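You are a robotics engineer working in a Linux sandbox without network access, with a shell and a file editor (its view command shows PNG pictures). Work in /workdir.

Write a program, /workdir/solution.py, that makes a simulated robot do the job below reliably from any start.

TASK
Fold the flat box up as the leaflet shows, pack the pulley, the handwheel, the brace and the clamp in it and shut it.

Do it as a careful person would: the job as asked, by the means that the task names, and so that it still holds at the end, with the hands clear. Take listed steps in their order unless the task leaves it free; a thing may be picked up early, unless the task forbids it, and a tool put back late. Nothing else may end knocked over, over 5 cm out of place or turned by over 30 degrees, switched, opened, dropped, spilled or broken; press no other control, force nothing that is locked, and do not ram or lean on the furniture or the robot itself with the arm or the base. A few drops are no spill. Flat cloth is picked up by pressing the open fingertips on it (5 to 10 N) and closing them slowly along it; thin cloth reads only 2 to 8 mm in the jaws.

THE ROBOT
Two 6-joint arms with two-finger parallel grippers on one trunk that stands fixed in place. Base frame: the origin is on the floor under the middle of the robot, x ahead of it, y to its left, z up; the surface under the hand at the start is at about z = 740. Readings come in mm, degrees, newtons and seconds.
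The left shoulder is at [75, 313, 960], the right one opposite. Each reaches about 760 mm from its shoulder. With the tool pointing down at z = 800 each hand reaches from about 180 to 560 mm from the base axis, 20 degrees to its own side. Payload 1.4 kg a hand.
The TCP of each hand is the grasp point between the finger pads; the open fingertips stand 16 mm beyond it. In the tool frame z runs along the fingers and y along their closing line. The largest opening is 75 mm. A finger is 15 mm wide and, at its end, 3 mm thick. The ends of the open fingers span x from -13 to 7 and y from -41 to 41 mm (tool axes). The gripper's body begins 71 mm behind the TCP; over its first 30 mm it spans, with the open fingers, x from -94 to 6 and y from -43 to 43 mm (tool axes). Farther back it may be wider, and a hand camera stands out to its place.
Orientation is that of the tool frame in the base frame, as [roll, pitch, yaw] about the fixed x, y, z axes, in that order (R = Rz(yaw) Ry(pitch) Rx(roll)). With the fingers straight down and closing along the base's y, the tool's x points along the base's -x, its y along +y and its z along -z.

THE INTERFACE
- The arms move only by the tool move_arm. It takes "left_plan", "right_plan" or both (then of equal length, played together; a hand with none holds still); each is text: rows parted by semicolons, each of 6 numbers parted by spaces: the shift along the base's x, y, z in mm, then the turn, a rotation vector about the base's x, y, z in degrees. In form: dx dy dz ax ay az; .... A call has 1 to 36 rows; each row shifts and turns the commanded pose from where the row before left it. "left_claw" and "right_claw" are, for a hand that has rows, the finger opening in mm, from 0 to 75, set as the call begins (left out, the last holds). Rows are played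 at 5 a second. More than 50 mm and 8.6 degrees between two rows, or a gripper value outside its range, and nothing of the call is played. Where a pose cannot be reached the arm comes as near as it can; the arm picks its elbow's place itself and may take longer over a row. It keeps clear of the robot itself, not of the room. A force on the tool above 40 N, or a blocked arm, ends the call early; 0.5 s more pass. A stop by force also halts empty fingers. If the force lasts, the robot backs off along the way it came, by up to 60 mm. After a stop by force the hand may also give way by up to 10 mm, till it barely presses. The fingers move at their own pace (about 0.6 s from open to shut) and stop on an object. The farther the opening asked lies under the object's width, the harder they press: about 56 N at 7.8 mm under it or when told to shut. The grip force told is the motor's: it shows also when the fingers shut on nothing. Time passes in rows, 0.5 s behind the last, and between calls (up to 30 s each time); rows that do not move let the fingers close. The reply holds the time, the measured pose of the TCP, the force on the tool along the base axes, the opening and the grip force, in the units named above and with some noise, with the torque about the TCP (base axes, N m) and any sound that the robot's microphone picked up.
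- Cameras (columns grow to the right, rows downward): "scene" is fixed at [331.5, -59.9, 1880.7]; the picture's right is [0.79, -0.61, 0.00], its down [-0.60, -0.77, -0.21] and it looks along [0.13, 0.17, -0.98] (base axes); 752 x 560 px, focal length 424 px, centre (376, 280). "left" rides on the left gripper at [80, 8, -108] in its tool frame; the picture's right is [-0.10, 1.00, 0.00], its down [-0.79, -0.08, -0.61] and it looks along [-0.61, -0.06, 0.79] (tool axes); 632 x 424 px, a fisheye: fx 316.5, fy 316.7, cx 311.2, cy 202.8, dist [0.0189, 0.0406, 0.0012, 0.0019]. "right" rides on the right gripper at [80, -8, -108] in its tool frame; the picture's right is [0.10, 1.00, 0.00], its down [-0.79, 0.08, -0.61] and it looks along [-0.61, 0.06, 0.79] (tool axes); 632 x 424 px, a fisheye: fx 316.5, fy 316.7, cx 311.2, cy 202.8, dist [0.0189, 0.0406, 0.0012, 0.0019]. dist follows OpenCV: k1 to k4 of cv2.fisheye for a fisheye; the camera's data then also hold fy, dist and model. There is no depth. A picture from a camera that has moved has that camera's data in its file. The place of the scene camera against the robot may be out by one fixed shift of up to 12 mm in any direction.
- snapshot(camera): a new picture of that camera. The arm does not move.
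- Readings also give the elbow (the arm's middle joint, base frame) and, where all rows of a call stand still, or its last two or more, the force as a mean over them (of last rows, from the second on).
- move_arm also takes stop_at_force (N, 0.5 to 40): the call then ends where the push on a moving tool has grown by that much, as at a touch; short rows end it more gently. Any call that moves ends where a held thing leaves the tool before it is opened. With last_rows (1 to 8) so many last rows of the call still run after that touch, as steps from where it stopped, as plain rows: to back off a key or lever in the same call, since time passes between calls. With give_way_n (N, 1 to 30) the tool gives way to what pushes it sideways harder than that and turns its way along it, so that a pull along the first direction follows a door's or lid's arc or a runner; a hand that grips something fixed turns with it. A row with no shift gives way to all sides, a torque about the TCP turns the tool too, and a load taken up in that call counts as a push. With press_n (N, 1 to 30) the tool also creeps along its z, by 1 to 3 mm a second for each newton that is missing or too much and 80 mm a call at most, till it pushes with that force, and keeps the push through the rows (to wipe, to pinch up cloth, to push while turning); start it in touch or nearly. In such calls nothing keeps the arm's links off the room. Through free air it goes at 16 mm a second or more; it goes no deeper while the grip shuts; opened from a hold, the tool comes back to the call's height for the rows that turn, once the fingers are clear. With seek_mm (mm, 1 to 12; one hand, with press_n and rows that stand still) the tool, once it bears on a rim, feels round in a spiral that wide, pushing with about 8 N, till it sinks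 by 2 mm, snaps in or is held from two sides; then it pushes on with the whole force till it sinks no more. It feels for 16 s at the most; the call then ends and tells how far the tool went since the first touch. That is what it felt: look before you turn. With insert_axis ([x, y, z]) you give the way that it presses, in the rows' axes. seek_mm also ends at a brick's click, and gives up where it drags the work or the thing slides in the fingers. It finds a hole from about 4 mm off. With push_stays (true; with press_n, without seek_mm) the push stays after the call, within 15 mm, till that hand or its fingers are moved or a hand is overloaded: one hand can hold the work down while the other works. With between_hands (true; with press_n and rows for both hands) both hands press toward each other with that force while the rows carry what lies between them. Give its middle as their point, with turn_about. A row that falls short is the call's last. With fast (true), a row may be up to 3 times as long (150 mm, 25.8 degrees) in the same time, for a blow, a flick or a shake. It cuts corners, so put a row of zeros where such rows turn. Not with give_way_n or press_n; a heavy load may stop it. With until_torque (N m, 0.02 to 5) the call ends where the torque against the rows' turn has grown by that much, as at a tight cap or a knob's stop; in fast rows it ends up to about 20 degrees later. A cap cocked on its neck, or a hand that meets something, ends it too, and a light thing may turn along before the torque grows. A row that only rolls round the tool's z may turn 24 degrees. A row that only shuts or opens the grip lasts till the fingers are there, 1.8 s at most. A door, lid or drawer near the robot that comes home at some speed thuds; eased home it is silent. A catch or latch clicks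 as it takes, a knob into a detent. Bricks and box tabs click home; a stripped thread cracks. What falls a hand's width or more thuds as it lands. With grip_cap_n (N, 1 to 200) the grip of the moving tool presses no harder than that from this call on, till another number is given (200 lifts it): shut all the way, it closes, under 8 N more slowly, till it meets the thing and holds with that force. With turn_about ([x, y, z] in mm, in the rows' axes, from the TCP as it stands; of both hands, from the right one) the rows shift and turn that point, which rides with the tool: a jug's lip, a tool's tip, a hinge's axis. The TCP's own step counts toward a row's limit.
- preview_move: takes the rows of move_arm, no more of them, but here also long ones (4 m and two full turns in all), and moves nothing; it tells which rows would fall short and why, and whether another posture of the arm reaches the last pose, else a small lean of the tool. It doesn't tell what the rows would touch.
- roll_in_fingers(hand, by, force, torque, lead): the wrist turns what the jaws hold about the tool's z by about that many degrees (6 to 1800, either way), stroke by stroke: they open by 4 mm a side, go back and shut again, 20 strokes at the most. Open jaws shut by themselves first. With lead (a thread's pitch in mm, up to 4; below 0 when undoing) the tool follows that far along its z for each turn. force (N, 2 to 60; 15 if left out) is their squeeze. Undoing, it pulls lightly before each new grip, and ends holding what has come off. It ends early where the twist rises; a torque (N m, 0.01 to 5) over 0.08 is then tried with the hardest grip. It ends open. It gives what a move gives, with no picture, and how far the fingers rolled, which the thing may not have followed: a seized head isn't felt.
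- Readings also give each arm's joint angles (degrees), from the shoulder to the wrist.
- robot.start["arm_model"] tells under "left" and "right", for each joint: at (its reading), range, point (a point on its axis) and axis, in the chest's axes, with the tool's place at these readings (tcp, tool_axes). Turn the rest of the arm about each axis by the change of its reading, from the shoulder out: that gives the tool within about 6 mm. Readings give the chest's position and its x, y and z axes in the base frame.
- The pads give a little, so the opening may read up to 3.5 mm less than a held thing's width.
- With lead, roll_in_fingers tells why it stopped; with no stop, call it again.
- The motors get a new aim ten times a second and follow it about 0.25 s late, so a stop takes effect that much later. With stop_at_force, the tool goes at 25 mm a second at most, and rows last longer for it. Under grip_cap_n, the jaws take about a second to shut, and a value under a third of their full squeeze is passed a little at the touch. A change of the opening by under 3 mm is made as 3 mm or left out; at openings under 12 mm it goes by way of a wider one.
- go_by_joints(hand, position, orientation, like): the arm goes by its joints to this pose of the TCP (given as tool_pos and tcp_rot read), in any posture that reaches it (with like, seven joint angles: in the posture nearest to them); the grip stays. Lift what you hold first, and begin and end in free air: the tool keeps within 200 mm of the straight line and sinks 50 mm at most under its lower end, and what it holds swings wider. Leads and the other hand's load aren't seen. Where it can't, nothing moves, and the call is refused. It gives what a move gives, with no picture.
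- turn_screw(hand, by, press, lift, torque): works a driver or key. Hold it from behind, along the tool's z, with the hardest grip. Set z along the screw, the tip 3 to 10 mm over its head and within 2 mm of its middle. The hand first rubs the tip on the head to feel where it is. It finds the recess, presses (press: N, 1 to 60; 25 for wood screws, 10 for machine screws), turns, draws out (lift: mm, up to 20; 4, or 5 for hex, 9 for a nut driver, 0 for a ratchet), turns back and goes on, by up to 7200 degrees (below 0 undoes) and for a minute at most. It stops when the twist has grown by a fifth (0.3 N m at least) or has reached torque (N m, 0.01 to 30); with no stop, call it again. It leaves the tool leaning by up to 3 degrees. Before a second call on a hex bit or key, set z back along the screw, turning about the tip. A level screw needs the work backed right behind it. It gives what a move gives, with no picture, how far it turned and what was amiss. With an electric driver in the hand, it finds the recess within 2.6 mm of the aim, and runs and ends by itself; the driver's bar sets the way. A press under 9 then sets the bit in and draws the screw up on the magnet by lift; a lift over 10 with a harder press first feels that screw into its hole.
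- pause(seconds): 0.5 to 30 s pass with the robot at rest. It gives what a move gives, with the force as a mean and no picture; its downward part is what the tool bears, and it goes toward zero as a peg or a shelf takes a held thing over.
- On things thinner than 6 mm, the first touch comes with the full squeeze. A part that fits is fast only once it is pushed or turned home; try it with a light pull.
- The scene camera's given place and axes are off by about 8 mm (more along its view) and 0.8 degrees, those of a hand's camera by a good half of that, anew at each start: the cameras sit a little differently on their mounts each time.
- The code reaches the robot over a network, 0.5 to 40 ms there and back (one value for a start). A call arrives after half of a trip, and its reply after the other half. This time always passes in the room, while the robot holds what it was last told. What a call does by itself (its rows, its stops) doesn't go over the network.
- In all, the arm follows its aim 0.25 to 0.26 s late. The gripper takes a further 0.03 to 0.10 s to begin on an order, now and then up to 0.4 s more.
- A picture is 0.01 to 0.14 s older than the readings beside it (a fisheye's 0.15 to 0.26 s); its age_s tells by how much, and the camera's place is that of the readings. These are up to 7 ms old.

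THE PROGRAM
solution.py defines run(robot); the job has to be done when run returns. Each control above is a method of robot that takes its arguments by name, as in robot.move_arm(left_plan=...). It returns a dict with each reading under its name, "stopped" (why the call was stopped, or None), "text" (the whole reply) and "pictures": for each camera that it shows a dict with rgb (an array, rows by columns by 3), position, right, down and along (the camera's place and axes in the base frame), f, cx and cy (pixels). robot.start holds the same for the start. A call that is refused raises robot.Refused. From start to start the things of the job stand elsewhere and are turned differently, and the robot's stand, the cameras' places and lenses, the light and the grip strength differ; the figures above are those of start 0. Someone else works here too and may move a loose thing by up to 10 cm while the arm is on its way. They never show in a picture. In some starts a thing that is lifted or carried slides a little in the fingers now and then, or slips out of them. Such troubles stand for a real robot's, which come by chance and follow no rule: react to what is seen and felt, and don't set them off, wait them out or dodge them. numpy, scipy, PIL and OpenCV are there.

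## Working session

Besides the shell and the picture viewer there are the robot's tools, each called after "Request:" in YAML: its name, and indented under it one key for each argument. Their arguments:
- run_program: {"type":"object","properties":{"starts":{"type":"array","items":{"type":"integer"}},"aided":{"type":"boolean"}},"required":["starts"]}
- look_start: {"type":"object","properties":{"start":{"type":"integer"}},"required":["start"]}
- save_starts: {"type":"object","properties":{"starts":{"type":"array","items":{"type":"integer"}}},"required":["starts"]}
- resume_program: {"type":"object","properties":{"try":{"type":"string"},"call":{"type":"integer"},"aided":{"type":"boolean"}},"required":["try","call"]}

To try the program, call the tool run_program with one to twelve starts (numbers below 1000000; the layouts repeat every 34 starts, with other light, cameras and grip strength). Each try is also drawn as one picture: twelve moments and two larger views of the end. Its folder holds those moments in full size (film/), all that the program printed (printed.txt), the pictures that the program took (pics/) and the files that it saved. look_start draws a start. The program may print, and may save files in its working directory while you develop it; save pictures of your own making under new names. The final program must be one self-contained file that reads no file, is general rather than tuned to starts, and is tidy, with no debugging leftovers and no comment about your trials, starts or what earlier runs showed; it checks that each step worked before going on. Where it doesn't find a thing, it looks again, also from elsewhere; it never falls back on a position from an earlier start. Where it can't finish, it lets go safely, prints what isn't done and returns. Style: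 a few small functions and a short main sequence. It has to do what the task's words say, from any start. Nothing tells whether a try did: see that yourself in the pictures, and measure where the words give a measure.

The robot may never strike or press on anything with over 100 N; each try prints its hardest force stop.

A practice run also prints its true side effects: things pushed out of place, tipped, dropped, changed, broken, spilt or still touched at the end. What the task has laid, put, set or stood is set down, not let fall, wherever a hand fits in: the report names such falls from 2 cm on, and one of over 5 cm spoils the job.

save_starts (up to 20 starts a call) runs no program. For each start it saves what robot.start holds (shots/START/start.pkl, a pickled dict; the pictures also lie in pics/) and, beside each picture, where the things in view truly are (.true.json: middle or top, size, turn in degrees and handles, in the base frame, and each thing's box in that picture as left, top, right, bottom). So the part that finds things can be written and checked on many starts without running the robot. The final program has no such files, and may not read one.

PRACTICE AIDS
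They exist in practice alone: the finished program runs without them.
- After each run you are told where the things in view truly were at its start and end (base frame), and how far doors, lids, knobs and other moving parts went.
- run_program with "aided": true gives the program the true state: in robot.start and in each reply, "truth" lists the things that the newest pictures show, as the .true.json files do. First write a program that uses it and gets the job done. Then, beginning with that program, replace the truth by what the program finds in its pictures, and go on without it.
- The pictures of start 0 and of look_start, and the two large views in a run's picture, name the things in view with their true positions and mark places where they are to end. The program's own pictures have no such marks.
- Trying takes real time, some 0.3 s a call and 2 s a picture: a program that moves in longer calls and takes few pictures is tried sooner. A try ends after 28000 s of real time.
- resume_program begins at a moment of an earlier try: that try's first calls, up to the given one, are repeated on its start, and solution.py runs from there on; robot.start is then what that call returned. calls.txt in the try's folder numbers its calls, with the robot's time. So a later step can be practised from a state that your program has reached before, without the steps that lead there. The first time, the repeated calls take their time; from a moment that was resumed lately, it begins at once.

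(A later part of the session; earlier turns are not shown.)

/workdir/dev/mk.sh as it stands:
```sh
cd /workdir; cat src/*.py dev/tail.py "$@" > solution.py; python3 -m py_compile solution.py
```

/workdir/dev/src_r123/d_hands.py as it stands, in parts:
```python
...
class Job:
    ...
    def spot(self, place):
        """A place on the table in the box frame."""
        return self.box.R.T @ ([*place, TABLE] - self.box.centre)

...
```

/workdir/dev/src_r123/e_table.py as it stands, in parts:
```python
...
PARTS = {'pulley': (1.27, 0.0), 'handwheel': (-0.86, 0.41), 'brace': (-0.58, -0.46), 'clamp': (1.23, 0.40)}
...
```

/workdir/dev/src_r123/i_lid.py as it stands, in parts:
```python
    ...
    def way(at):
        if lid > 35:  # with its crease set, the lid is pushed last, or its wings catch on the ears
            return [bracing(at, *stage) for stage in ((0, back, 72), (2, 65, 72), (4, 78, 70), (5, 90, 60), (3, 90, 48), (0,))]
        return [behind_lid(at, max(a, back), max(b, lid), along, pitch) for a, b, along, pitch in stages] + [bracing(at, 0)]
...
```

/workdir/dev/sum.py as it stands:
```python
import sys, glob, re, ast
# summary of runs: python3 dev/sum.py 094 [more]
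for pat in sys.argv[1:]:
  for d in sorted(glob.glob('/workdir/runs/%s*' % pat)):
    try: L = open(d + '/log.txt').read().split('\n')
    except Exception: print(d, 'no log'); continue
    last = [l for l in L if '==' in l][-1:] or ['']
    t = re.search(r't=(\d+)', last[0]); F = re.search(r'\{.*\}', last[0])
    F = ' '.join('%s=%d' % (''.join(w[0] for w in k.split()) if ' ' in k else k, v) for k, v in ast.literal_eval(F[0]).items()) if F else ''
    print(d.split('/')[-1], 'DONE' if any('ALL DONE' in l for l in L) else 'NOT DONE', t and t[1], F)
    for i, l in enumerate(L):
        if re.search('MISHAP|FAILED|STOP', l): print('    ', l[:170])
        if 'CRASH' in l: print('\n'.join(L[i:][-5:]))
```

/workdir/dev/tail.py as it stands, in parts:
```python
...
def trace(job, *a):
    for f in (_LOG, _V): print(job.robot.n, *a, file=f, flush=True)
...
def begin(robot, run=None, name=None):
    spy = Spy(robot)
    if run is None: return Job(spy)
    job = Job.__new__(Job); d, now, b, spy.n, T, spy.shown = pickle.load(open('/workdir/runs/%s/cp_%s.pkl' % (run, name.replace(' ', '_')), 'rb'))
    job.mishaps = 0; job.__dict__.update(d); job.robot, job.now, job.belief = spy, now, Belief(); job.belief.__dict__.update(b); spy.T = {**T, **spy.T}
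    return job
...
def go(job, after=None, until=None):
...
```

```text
start 1383: the program ran to its end; ended at 1232 s after 528 calls; force stops 0; side effects: none; picture: runs/124_start1383/film.png
truly, at the start (base frame, mm): flat box middle [378.0, -113.0, 741.0], turned -142.0 degrees; pulley middle [351.0, 199.0, 753.0], turned 13.0 degrees; flat box inside top [379.0, -114.0, 743.0], turned -142.0 degrees; handwheel middle [427.0, 216.0, 753.0], turned 23.0 degrees; brace middle [334.0, 275.0, 753.0], turned 5.0 degrees; clamp middle [410.0, 292.0, 753.0], turned 38.0 degrees; flat box wall top middle [294.0, -6.0, 741.0], turned to -0.0 degrees (shut 90.0, open 0.0); flat box inner wall middle [277.0, 15.0, 741.0], turned to -0.0 degrees (shut 90.0, open 0.0); flat box front wall middle [311.0, -28.0, 741.0], turned to -0.0 degrees (shut 90.0, open 0.0); flat box right front ear middle [215.0, -101.0, 741.0], turned to -0.0 degrees (shut 90.0, open 0.0); flat box left front ear middle [404.0, 48.0, 741.0], turned to -0.0 degrees (shut 90.0, open 0.0); order tray middle [380.0, 246.0, 745.0], turned 13.0 degrees; flat box right side middle [283.0, -187.0, 741.0], turned to 0.0 degrees (shut 90.0, open 0.0); flat box left side middle [472.0, -38.0, 741.0], turned to 0.0 degrees (shut 90.0, open 0.0); flat box back wall middle [445.0, -197.0, 741.0], turned to -0.0 degrees (shut 90.0, open 0.0); flat box right back ear middle [350.0, -272.0, 741.0], turned to 0.0 degrees (shut 90.0, open 0.0)
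truly, at the end (base frame, mm): flat box middle [364.0, -81.0, 741.0], turned 178.0 degrees; pulley middle [407.0, -116.0, 752.0], turned -66.0 degrees; flat box inside top [364.0, -83.0, 743.0], turned 178.0 degrees; handwheel middle [325.0, -110.0, 752.0], turned -33.0 degrees; brace middle [322.0, -66.0, 752.0], turned -92.0 degrees; clamp middle [406.0, -58.0, 752.0], turned -93.0 degrees; folded teal t-shirt middle [359.0, -652.0, 771.0], turned -93.0 degrees; folded teal t-shirt middle [368.0, -651.0, 750.0], turned -95.0 degrees; order tray middle [380.0, 246.0, 745.0], turned 13.0 degrees; flat box right back ear middle [292.0, -160.0, 766.0], turned to 90.1 degrees (shut 90.0, open 0.0); flat box back wall middle [361.0, -166.0, 766.0], turned to 87.6 degrees (shut 90.0, open 0.0); flat box right lid wing middle [272.0, -83.0, 768.0], turned to 90.1 degrees (shut 90.0, open 0.0); flat box lid middle [363.0, -88.0, 786.0], turned to 94.7 degrees (shut 90.0, open 0.0)
truly, parts that move: flat box wall top turns from 90 (shut) to 0 (open) degrees: -0 at the start, -0.4 to 97.2 on the way, 88.7 at the end; flat box inner wall turns from 90 (shut) to 0 (open) degrees: -0 at the start, -0 to 110.1 on the way, 90.4 at the end; flat box front wall turns from 90 (shut) to 0 (open) degrees: -0 at the start, -1.8 to 90.7 on the way, 89.4 at the end; flat box right front ear turns from 90 (shut) to 0 (open) degrees: -0 at the start, -9.2 to 145.4 on the way, 89.6 at the end; flat box left front ear turns from 90 (shut) to 0 (open) degrees: -0 at the start, -3.3 to 145.4 on the way, 89.6 at the end; flat box right side turns from 90 (shut) to 0 (open) degrees: 0 at the start, 0 to 139 on the way, 89.7 at the end; flat box left side turns from 90 (shut) to 0 (open) degrees: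 0 at the start, 0 to 136.1 on the way, 89.6 at the end; flat box back wall turns from 90 (shut) to 0 (open) degrees: -0 at the start, -1.3 to 90.5 on the way, 87.6 at the end

start 1385: the program ran to its end; ended at 1162 s after 493 calls; force stops 0; side effects: none; picture: runs/124_start1385/film.png
truly, at the start (base frame, mm): flat box middle [354.0, -128.0, 741.0], turned -143.0 degrees; pulley middle [525.0, 358.0, 753.0], turned 149.0 degrees; flat box inside top [356.0, -130.0, 743.0], turned -143.0 degrees; handwheel middle [458.0, 398.0, 753.0], turned 159.0 degrees; brace middle [484.0, 291.0, 753.0], turned 141.0 degrees; clamp middle [418.0, 332.0, 753.0], turned 174.0 degrees; flat box wall top middle [272.0, -21.0, 741.0], turned to -0.0 degrees (shut 90.0, open 0.0); flat box front wall middle [289.0, -43.0, 741.0], turned to -0.0 degrees (shut 90.0, open 0.0); flat box inner wall middle [256.0, 1.0, 741.0], turned to -0.0 degrees (shut 90.0, open 0.0); flat box right front ear middle [192.0, -115.0, 741.0], turned to -0.0 degrees (shut 90.0, open 0.0); flat box left front ear middle [383.0, 32.0, 741.0], turned to -0.0 degrees (shut 90.0, open 0.0); flat box right side middle [259.0, -202.0, 741.0], turned to 0.0 degrees (shut 90.0, open 0.0); flat box left side middle [450.0, -55.0, 741.0], turned to 0.0 degrees (shut 90.0, open 0.0); flat box back wall middle [420.0, -214.0, 741.0], turned to -0.0 degrees (shut 90.0, open 0.0); flat box right back ear middle [324.0, -287.0, 741.0], turned to 0.0 degrees (shut 90.0, open 0.0); flat box left back ear middle [516.0, -141.0, 741.0], turned to 0.0 degrees (shut 90.0, open 0.0)
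truly, at the end (base frame, mm): flat box middle [357.0, -83.0, 741.0], turned 179.0 degrees; pulley middle [398.0, -116.0, 752.0], turned 55.0 degrees; flat box inside top [357.0, -84.0, 743.0], turned 179.0 degrees; handwheel middle [315.0, -114.0, 752.0], turned 28.0 degrees; brace middle [313.0, -50.0, 752.0], turned 89.0 degrees; clamp middle [400.0, -58.0, 752.0], turned 89.0 degrees; folded teal t-shirt middle [409.0, -658.0, 771.0], turned -90.0 degrees; folded teal t-shirt middle [418.0, -656.0, 750.0], turned -93.0 degrees; order tray middle [471.0, 345.0, 745.0], turned 149.0 degrees; flat box right back ear middle [286.0, -162.0, 766.0], turned to 89.7 degrees (shut 90.0, open 0.0); flat box back wall middle [355.0, -168.0, 766.0], turned to 87.6 degrees (shut 90.0, open 0.0); fan carrier middle [586.0, 639.0, 764.0], turned 0.0 degrees
truly, parts that move: flat box wall top turns from 90 (shut) to 0 (open) degrees: -0 at the start, -0.3 to 96.2 on the way, 89.2 at the end; flat box front wall turns from 90 (shut) to 0 (open) degrees: -0 at the start, -0.1 to 90.7 on the way, 89.4 at the end; flat box inner wall turns from 90 (shut) to 0 (open) degrees: -0 at the start, -0 to 111.6 on the way, 89.9 at the end; flat box right front ear turns from 90 (shut) to 0 (open) degrees: -0 at the start, -7.4 to 145.3 on the way, 89.6 at the end; flat box left front ear turns from 90 (shut) to 0 (open) degrees: -0 at the start, -1.6 to 146 on the way, 89.6 at the end; flat box right side turns from 90 (shut) to 0 (open) degrees: 0 at the start, 0 to 138.1 on the way, 89.6 at the end; flat box left side turns from 90 (shut) to 0 (open) degrees: 0 at the start, 0 to 135.1 on the way, 89.6 at the end; flat box back wall turns from 90 (shut) to 0 (open) degrees: -0 at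 the start, -1.1 to 90.5 on the way, 87.6 at the end

start 1366: the program ran to its end; ended at 1238 s after 523 calls; force stops 0; side effects: none; picture: runs/124_start1366/film.png
truly, at the start (base frame, mm): flat box middle [456.0, -202.0, 741.0], turned 162.0 degrees; pulley middle [472.0, 109.0, 753.0], turned 44.0 degrees; flat box inside top [455.0, -204.0, 743.0], turned 162.0 degrees; handwheel middle [528.0, 164.0, 753.0], turned 54.0 degrees; brace middle [417.0, 165.0, 753.0], turned 36.0 degrees; clamp middle [473.0, 220.0, 753.0], turned 69.0 degrees; order tray middle [472.0, 165.0, 745.0], turned 44.0 degrees; flat box right side middle [341.0, -165.0, 741.0], turned to 0.0 degrees (shut 90.0, open 0.0); flat box right front ear middle [375.0, -61.0, 741.0], turned to -0.0 degrees (shut 90.0, open 0.0); flat box right back ear middle [308.0, -268.0, 741.0], turned to 0.0 degrees (shut 90.0, open 0.0); flat box front wall middle [489.0, -99.0, 741.0], turned to -0.0 degrees (shut 90.0, open 0.0); flat box back wall middle [422.0, -305.0, 741.0], turned to -0.0 degrees (shut 90.0, open 0.0); flat box wall top middle [497.0, -73.0, 741.0], turned to -0.0 degrees (shut 90.0, open 0.0); flat box inner wall middle [506.0, -48.0, 741.0], turned to -0.0 degrees (shut 90.0, open 0.0); flat box right lid wing middle [285.0, -372.0, 741.0], turned to 0.0 degrees (shut 90.0, open 0.0); flat box lid middle [391.0, -403.0, 741.0], turned to -0.0 degrees (shut 90.0, open 0.0)
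truly, at the end (base frame, mm): flat box middle [397.0, -79.0, 741.0], turned 179.0 degrees; pulley middle [441.0, -111.0, 752.0], turned -20.0 degrees; flat box inside top [397.0, -81.0, 743.0], turned 179.0 degrees; handwheel middle [358.0, -110.0, 752.0], turned -32.0 degrees; brace middle [355.0, -44.0, 752.0], turned -1.0 degrees; clamp middle [443.0, -54.0, 752.0], turned -91.0 degrees; folded teal t-shirt middle [511.0, -741.0, 771.0], turned -89.0 degrees; flat box right back ear middle [326.0, -158.0, 766.0], turned to 89.7 degrees (shut 90.0, open 0.0); folded teal t-shirt middle [519.0, -737.0, 750.0], turned -91.0 degrees; flat box back wall middle [395.0, -164.0, 766.0], turned to 87.5 degrees (shut 90.0, open 0.0); order tray middle [472.0, 165.0, 745.0], turned 44.0 degrees
truly, parts that move: flat box right side turns from 90 (shut) to 0 (open) degrees: 0 at the start, 0 to 137.2 on the way, 89.7 at the end; flat box right front ear turns from 90 (shut) to 0 (open) degrees: -0 at the start, -5.5 to 145.4 on the way, 89.6 at the end; flat box right back ear turns from 90 (shut) to 0 (open) degrees: 0 at the start, -5.5 to 153.9 on the way, 89.7 at the end; flat box front wall turns from 90 (shut) to 0 (open) degrees: -0 at the start, -0.6 to 90.7 on the way, 89.4 at the end; flat box back wall turns from 90 (shut) to 0 (open) degrees: -0 at the start, -0.6 to 90.5 on the way, 87.5 at the end; flat box wall top turns from 90 (shut) to 0 (open) degrees: -0 at the start, -0.3 to 97 on the way, 90.4 at the end; flat box inner wall turns from 90 (shut) to 0 (open) degrees: -0 at the start, -0 to 109.6 on the way, 88.8 at the end; flat box right lid wing turns from 90 (shut) to 0 (open) degrees: 0 at the start, -0.2 to 151.6 on the way, 89.9 at the end

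start 1384: the program ran to its end; ended at 1197 s after 505 calls; force stops 0; side effects: none; picture: runs/124_start1384/film.png
truly, at the start (base frame, mm): flat box middle [478.0, -169.0, 741.0], turned 160.0 degrees; pulley middle [633.0, 215.0, 753.0], turned -179.0 degrees; flat box inside top [478.0, -171.0, 743.0], turned 160.0 degrees; handwheel middle [555.0, 214.0, 753.0], turned -169.0 degrees; brace middle [634.0, 137.0, 753.0], turned 173.0 degrees; clamp middle [556.0, 136.0, 753.0], turned -154.0 degrees; flat box right side middle [365.0, -127.0, 741.0], turned to 0.0 degrees (shut 90.0, open 0.0); flat box right front ear middle [404.0, -24.0, 741.0], turned to -0.0 degrees (shut 90.0, open 0.0); flat box right back ear middle [328.0, -228.0, 741.0], turned to 0.0 degrees (shut 90.0, open 0.0); flat box front wall middle [516.0, -68.0, 741.0], turned to -0.0 degrees (shut 90.0, open 0.0); flat box wall top middle [526.0, -42.0, 741.0], turned to -0.0 degrees (shut 90.0, open 0.0); flat box back wall middle [440.0, -271.0, 741.0], turned to -0.0 degrees (shut 90.0, open 0.0); flat box inner wall middle [535.0, -17.0, 741.0], turned to -0.0 degrees (shut 90.0, open 0.0); flat box right lid wing middle [300.0, -332.0, 741.0], turned to 0.0 degrees (shut 90.0, open 0.0); flat box lid middle [404.0, -367.0, 741.0], turned to -0.0 degrees (shut 90.0, open 0.0); flat box left side middle [591.0, -211.0, 741.0], turned to 0.0 degrees (shut 90.0, open 0.0)
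truly, at the end (base frame, mm): flat box middle [395.0, -82.0, 741.0], turned 179.0 degrees; pulley middle [435.0, -113.0, 752.0], turned 100.0 degrees; flat box inside top [395.0, -84.0, 743.0], turned 179.0 degrees; handwheel middle [354.0, -118.0, 752.0], turned 89.0 degrees; brace middle [354.0, -45.0, 752.0], turned 87.0 degrees; clamp middle [437.0, -62.0, 752.0], turned 90.0 degrees; flat box right back ear middle [324.0, -161.0, 766.0], turned to 89.5 degrees (shut 90.0, open 0.0); flat box back wall middle [393.0, -167.0, 766.0], turned to 87.5 degrees (shut 90.0, open 0.0); folded teal t-shirt middle [511.0, -791.0, 771.0], turned -89.0 degrees; folded teal t-shirt middle [520.0, -787.0, 750.0], turned -91.0 degrees; flat box right lid wing middle [303.0, -84.0, 768.0], turned to 89.9 degrees (shut 90.0, open 0.0)
truly, parts that move: flat box right side turns from 90 (shut) to 0 (open) degrees: 0 at the start, 0 to 136 on the way, 89.6 at the end; flat box right front ear turns from 90 (shut) to 0 (open) degrees: -0 at the start, -3.1 to 145.4 on the way, 89.6 at the end; flat box right back ear turns from 90 (shut) to 0 (open) degrees: 0 at the start, -3.1 to 153.2 on the way, 89.5 at the end; flat box front wall turns from 90 (shut) to 0 (open) degrees: -0 at the start, -0.5 to 90.7 on the way, 89.4 at the end; flat box wall top turns from 90 (shut) to 0 (open) degrees: -0 at the start, -0.3 to 97.1 on the way, 90.1 at the end; flat box back wall turns from 90 (shut) to 0 (open) degrees: -0 at the start, -1.3 to 90.5 on the way, 87.5 at the end; flat box inner wall turns from 90 (shut) to 0 (open) degrees: -0 at the start, -0 to 111.5 on the way, 89 at the end; flat box right lid wing turns from 90 (shut) to 0 (open) degrees: 0 at the start, -0.1 to 151.5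 on the way, 89.9 at the end

start 1369: the program ran to its end; ended at 1216 s after 506 calls; force stops 0; side effects: none; picture: runs/124_start1369/film.png
truly, at the start (base frame, mm): flat box middle [413.0, -262.0, 741.0], turned -170.0 degrees; pulley middle [440.0, -6.0, 753.0], turned 12.0 degrees; flat box inside top [413.0, -264.0, 743.0], turned -170.0 degrees; handwheel middle [517.0, 11.0, 753.0], turned 22.0 degrees; brace middle [424.0, 70.0, 753.0], turned 4.0 degrees; clamp middle [500.0, 87.0, 753.0], turned 37.0 degrees; flat box right side middle [294.0, -283.0, 741.0], turned to 0.0 degrees (shut 90.0, open 0.0); flat box right front ear middle [276.0, -174.0, 741.0], turned to -0.0 degrees (shut 90.0, open 0.0); flat box front wall middle [395.0, -156.0, 741.0], turned to -0.0 degrees (shut 90.0, open 0.0); fan carrier middle [536.0, 439.0, 764.0], turned 0.0 degrees; flat box right back ear middle [312.0, -389.0, 741.0], turned to 0.0 degrees (shut 90.0, open 0.0); flat box wall top middle [390.0, -129.0, 741.0], turned to -0.0 degrees (shut 90.0, open 0.0); flat box inner wall middle [386.0, -102.0, 741.0], turned to 0.0 degrees (shut 90.0, open 0.0); flat box back wall middle [431.0, -369.0, 741.0], turned to -0.0 degrees (shut 90.0, open 0.0); flat box left side middle [532.0, -242.0, 741.0], turned to 0.0 degrees (shut 90.0, open 0.0); flat box left front ear middle [513.0, -134.0, 741.0], turned to -0.0 degrees (shut 90.0, open 0.0)
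truly, at the end (base frame, mm): flat box middle [365.0, -162.0, 741.0], turned -180.0 degrees; pulley middle [407.0, -195.0, 752.0], turned -33.0 degrees; flat box inside top [365.0, -164.0, 743.0], turned -180.0 degrees; handwheel middle [326.0, -192.0, 752.0], turned -32.0 degrees; brace middle [322.0, -142.0, 752.0], turned -89.0 degrees; clamp middle [407.0, -137.0, 752.0], turned -89.0 degrees; flat box right back ear middle [295.0, -244.0, 766.0], turned to 89.5 degrees (shut 90.0, open 0.0); flat box back wall middle [365.0, -248.0, 766.0], turned to 87.5 degrees (shut 90.0, open 0.0); fan carrier middle [536.0, 439.0, 764.0], turned 0.0 degrees; flat box right lid wing middle [273.0, -168.0, 768.0], turned to 90.3 degrees (shut 90.0, open 0.0); flat box right side middle [268.0, -163.0, 766.0], turned to 89.6 degrees (shut 90.0, open 0.0); flat box lid middle [365.0, -170.0, 786.0], turned to 94.9 degrees (shut 90.0, open 0.0); folded teal t-shirt middle [361.0, -841.0, 771.0], turned -89.0 degrees; folded teal t-shirt middle [369.0, -837.0, 750.0], turned -91.0 degrees; flat box left side middle [461.0, -162.0, 766.0], turned to 89.6 degrees (shut 90.0, open 0.0)
truly, parts that move: flat box right side turns from 90 (shut) to 0 (open) degrees: 0 at the start, 0 to 136.2 on the way, 89.6 at the end; flat box right front ear turns from 90 (shut) to 0 (open) degrees: -0 at the start, -3.5 to 145.6 on the way, 89.6 at the end; flat box front wall turns from 90 (shut) to 0 (open) degrees: -0 at the start, -0.1 to 90.6 on the way, 89.4 at the end; flat box right back ear turns from 90 (shut) to 0 (open) degrees: 0 at the start, -3.5 to 152.8 on the way, 89.5 at the end; flat box wall top turns from 90 (shut) to 0 (open) degrees: -0 at the start, -0.2 to 96.9 on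 the way, 89.9 at the end; flat box inner wall turns from 90 (shut) to 0 (open) degrees: 0 at the start, 0 to 108.9 on the way, 89.2 at the end; flat box back wall turns from 90 (shut) to 0 (open) degrees: -0 at the start, -1.3 to 90.5 on the way, 87.5 at the end; flat box left side turns from 90 (shut) to 0 (open) degrees: 0 at the start, 0 to 136.4 on the way, 89.6 at the end
```

```bash
cd /workdir && python3 dev/sum.py 124
```

```text
124_start1363 DONE 1216 front=89 rim=90 inner=89 back=88 lid=95 flap=85 ns=90 fs=90 nw=89 fw=90 nfe=90 ffe=90 nbe=90 fbe=90
124_start1366 DONE 1234 front=89 rim=90 inner=89 back=88 lid=95 flap=85 ns=90 fs=90 nw=90 fw=91 nfe=90 ffe=90 nbe=90 fbe=90
     283 roll_front STOP stopped in row 3 (left hand): the held thing left the tool; the comman 
124_start1369 DONE 1213 front=89 rim=90 inner=89 back=88 lid=95 flap=85 ns=90 fs=90 nw=90 fw=91 nfe=90 ffe=90 nbe=90 fbe=90
     262 roll_front STOP stopped in row 1 (left hand): the held thing left the tool; the comman 
124_start1372 DONE 1182 front=89 rim=90 inner=89 back=88 lid=95 flap=85 ns=90 fs=90 nw=90 fw=91 nfe=90 ffe=90 nbe=90 fbe=90
124_start1376 DONE 1239 front=89 rim=90 inner=89 back=88 lid=95 flap=85 ns=90 fs=90 nw=90 fw=90 nfe=90 ffe=90 nbe=90 fbe=90
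124_start1383 DONE 1227 front=89 rim=89 inner=90 back=88 lid=95 flap=85 ns=90 fs=90 nw=90 fw=91 nfe=90 ffe=90 nbe=90 fbe=90
     285 roll_front STOP stopped in row 3 (left hand): the held thing left the tool; the comman 
124_start1384 DONE 1192 front=89 rim=90 inner=89 back=88 lid=95 flap=85 ns=90 fs=90 nw=90 fw=91 nfe=90 ffe=90 nbe=90 fbe=89
     262 roll_front STOP stopped in row 3 (left hand): the held thing left the tool; the comman 
124_start1385 DONE 1158 front=89 rim=89 inner=90 back=88 lid=95 flap=85 ns=90 fs=90 nw=90 fw=90 nfe=90 ffe=90 nbe=90 fbe=90
124_start1386 DONE 1251 front=89 rim=89 inner=90 back=88 lid=95 flap=85 ns=90 fs=90 nw=90 fw=90 nfe=90 ffe=90 nbe=90 fbe=90
124_start1389 DONE 1403 front=89 rim=90 inner=90 back=88 lid=95 flap=85 ns=90 fs=90 nw=90 fw=90 nfe=90 ffe=90 nbe=89 fbe=89
124_start1392 DONE 1286 front=89 rim=90 inner=89 back=88 lid=95 flap=85 ns=90 fs=90 nw=90 fw=90 nfe=90 ffe=90 nbe=90 fbe=90
124_start1393 DONE 1184 front=89 rim=90 inner=90 back=88 lid=95 flap=85 ns=90 fs=90 nw=90 fw=91 nfe=90 ffe=90 nbe=90 fbe=90
```

View /workdir/runs/124_start1383/film.png

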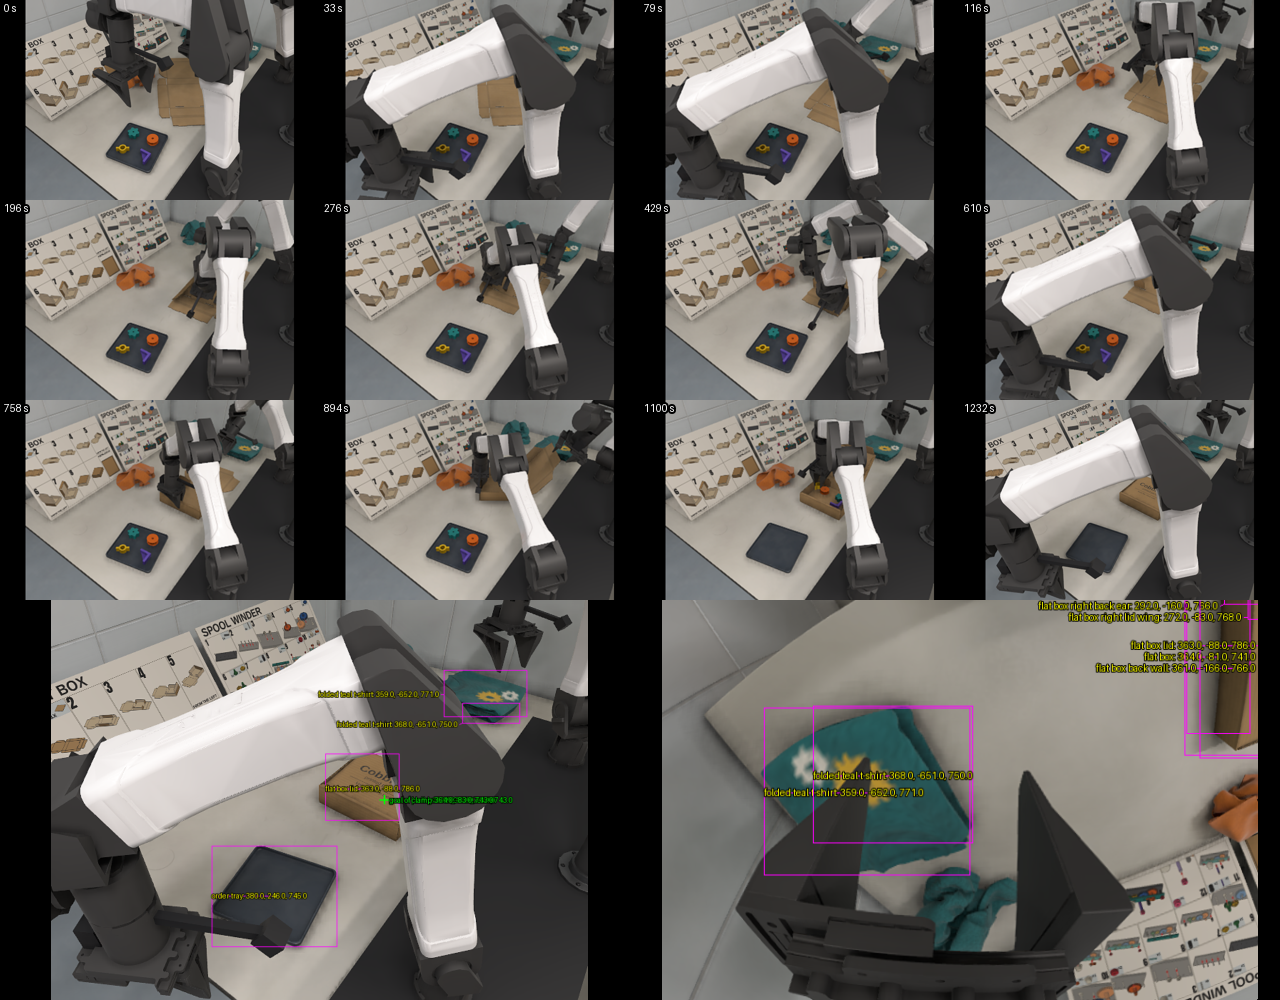

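```bash
cd /workdir && grep -h "left the tool" runs/1[0-2][0-9]_*/log.txt | awk '{print $2}' | sort | uniq -c; grep -h MISHAP runs/1[0-2][0-9]_*/log.txt | sed -e 's/^[0-9]* MISHAP //' -e 's/[{\[].*//' | sort | uniq -c | sort -rn | head -50; grep -h "laid" runs/1[0-2][0-9]_*/log.txt | awk '{printf "%d\n",$3}' | sort -n | uniq -c
```

```text
     64 roll_front
      2 tuck_in
     20 fold wing far wing the wall is not in the fingers  
     17 calibrate left a hand has met something  
     13 fold side near side a hand has met something  
     10 fold wing far wing the box is not as expected  
      9 calibrate left the right hand does not get through  
      6 fold wing near wing the right hand does not get through  
      6 calibrate left the box is not as expected  
      5 roll front the box is not as expected  
      5 raise lid the right hand does not get through  
      5 pack pulley the pulley has gone  
      5 fold ear near front ear the near front ear has not followed the fingers  
      5 fold ear far front ear the box is not as expected  
      4 fold side near side the box is not to be seen  
      4 fold flap the right hand does not get through  
      4 fold flap the box is not as expected  
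      4 fold ear far front ear the right hand does not get through  
      3 shut the box is not as expected  
      3 shut a hand has met something  
      3 fold wing near wing the left hand does not get through  
      2 shut the lid does not stay shut  
      2 shut the left hand does not get through  
      2 pack pulley a hand has met something  
      2 pack clamp the clamp is not in the fingers  
      2 calibrate left the box has been moved  
      1 pull clear a hand has met something  
      1 pack pulley the pulley is not in the fingers  
      1 pack handwheel the handwheel is not in the fingers  
      1 pack clamp the clamp has gone  
      1 pack brace the brace is not in the box  
      1 pack brace the brace has gone  
      1 fold wing near wing the near wing has not followed the fingers  
      1 fold side near side the box is not as expected  
      1 fold side far side a hand has met something  
      1 fold flap the wall is not in the fingers  
      1 fold flap the left hand does not get through  
      1 fold ear far front ear a hand has met something  
      1 calibrate left the right hand has met something  
      1 calibrate left the blank does not slide into place  
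     87 24
     13 25
    150 38
     49 39
    100 40
      1 41
```

```bash
cd /workdir && grep "==" runs/124_start1383/log.txt | cut -c1-60; sed -n 1,5p runs/124_start1383/calls.txt | cut -c1-200; wc -l runs/124_start1383/calls.txt; cat dev/e120.py | head -40
```

```text
18 == survey t=33 [ 378. -113. -142.] {}
18 == pull clear t=33 [ 378. -113. -142.] {}
61 == calibrate left t=122 [ 336. -176. -176.] {}
100 == fold side far side t=216 [ 335.2 -184.2 -176.7] {'far
163 == fold side near side t=365 [ 403.  -191.8 -176. ] {'ne
189 == fold ear far front ear t=443 [ 369.6 -199.2  179.7] {
205 == fold ear near front ear t=500 [ 370.4 -201.   179.5] 
221 == fold ear far back ear t=556 [ 371.6 -206.   179.9] {'
237 == fold ear near back ear t=610 [ 373.8 -210.2  180. ] {
258 == raise front t=667 [ 374. -212.  180.] {'front': 50, '
304 == roll front t=747 [365.4 -80.8 179.7] {'front': 89, 'r
325 == raise lid t=800 [365. -83. 180.] {'front': 89, 'rim':
353 == fold wing far wing t=869 [ 454. -130.  126.] {'front'
372 == fold wing near wing t=925 [ 454. -131.  125.] {'front
401 == fold flap t=988 [363.4 -84.2 179.7] {'front': 89, 'ri
404 == press rim t=998 [362.8 -83.  179.4] {'front': 89, 'ri
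422 == pack pulley t=1026 [362.8 -83.  179.4] {'front': 89, 
440 == pack handwheel t=1053 [362.8 -83.  179.4] {'front': 8
458 == pack brace t=1081 [362.8 -83.  179.4] {'front': 89, '
476 == pack clamp t=1110 [362.8 -83.  179.4] {'front': 89, '
488 == check packing t=1122 [362.8 -83.  179.4] {'front': 89
527 == shut t=1227 [363.6 -81.  178.3] {'front': 89, 'rim': 
1 4.0 s move_arm
2 6.7 s move_arm
3 6.7 s snapshot
4 11.2 s move_arm
5 12.2 s pause
528 runs/124_start1383/calls.txt
def run(robot):
    job = begin(robot, '118_start324', 'check packing')
    job.now.update(robot.pause(seconds=0.5)); job.aim = {h: job.reading(h) for h in SIDE}; job.robot.n = 574
    job.belief.expect({'back': 48, 'lid': 48, 'flap': 68, 'near back ear': 90, 'far back ear': 90}, 12)
    find_box(job)
    go(job, 'check packing')
```

```bash
cd /workdir && cat > dev/slip.py <<'EOF'
class Slippy:
    """Opens the fingers once for each part, somewhere on its way."""
    def __init__(s, robot):
        s.r, s.start, s.Refused, s.done, s.w = robot, robot.start, robot.Refused, set(), 0
        s.rng = np.random.default_rng(int(robot.start['pictures']['scene']['rgb'].sum()) % 100000)
    def __getattr__(s, name): return getattr(s.r, name)
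    def move_arm(s, **k):
        import sys
        f, names = sys._getframe(1), []
        while f and f.f_code.co_name != 'pack': names.append(f.f_code.co_name); f = f.f_back
        if f and names[-1] == 'hover' and f.f_locals['part'] not in s.done:
            s.done.add(f.f_locals['part']); rows = k['left_plan'].split(';')
            if s.rng.random() < 0.6:
                n = int(s.rng.integers(1, len(rows)))
                rep = s.r.move_arm(left_plan=';'.join(rows[:n]))
                s.r.move_arm(left_plan='0 0 0 0 0 0; 0 0 0 0 0 0', left_claw=rep['left_gripper_width'] + 10)
                print('SLIP', f.f_locals['part'], n, len(rows), np.round(rep['left_tool_pos']), file=_LOG, flush=True)
                print('SLIP', f.f_locals['part'], n, len(rows), np.round(rep['left_tool_pos']), file=_V, flush=True)
                return s.r.move_arm(left_plan=';'.join(rows[n:]), left_claw=0)
        return s.r.move_arm(**k)
def run(robot):
    job = begin(Slippy(robot))
    go(job)
    trace(job, 'END', {p: job.spot(job.robot.T[p]['centre'][:2])[:2].round() for p in PARTS if p in job.robot.T}, [job.robot.T[p]['centre'][2] for p in PARTS if p in job.robot.T])
EOF
sh dev/mk.sh dev/slip.py && echo ok
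```

```text
ok
```

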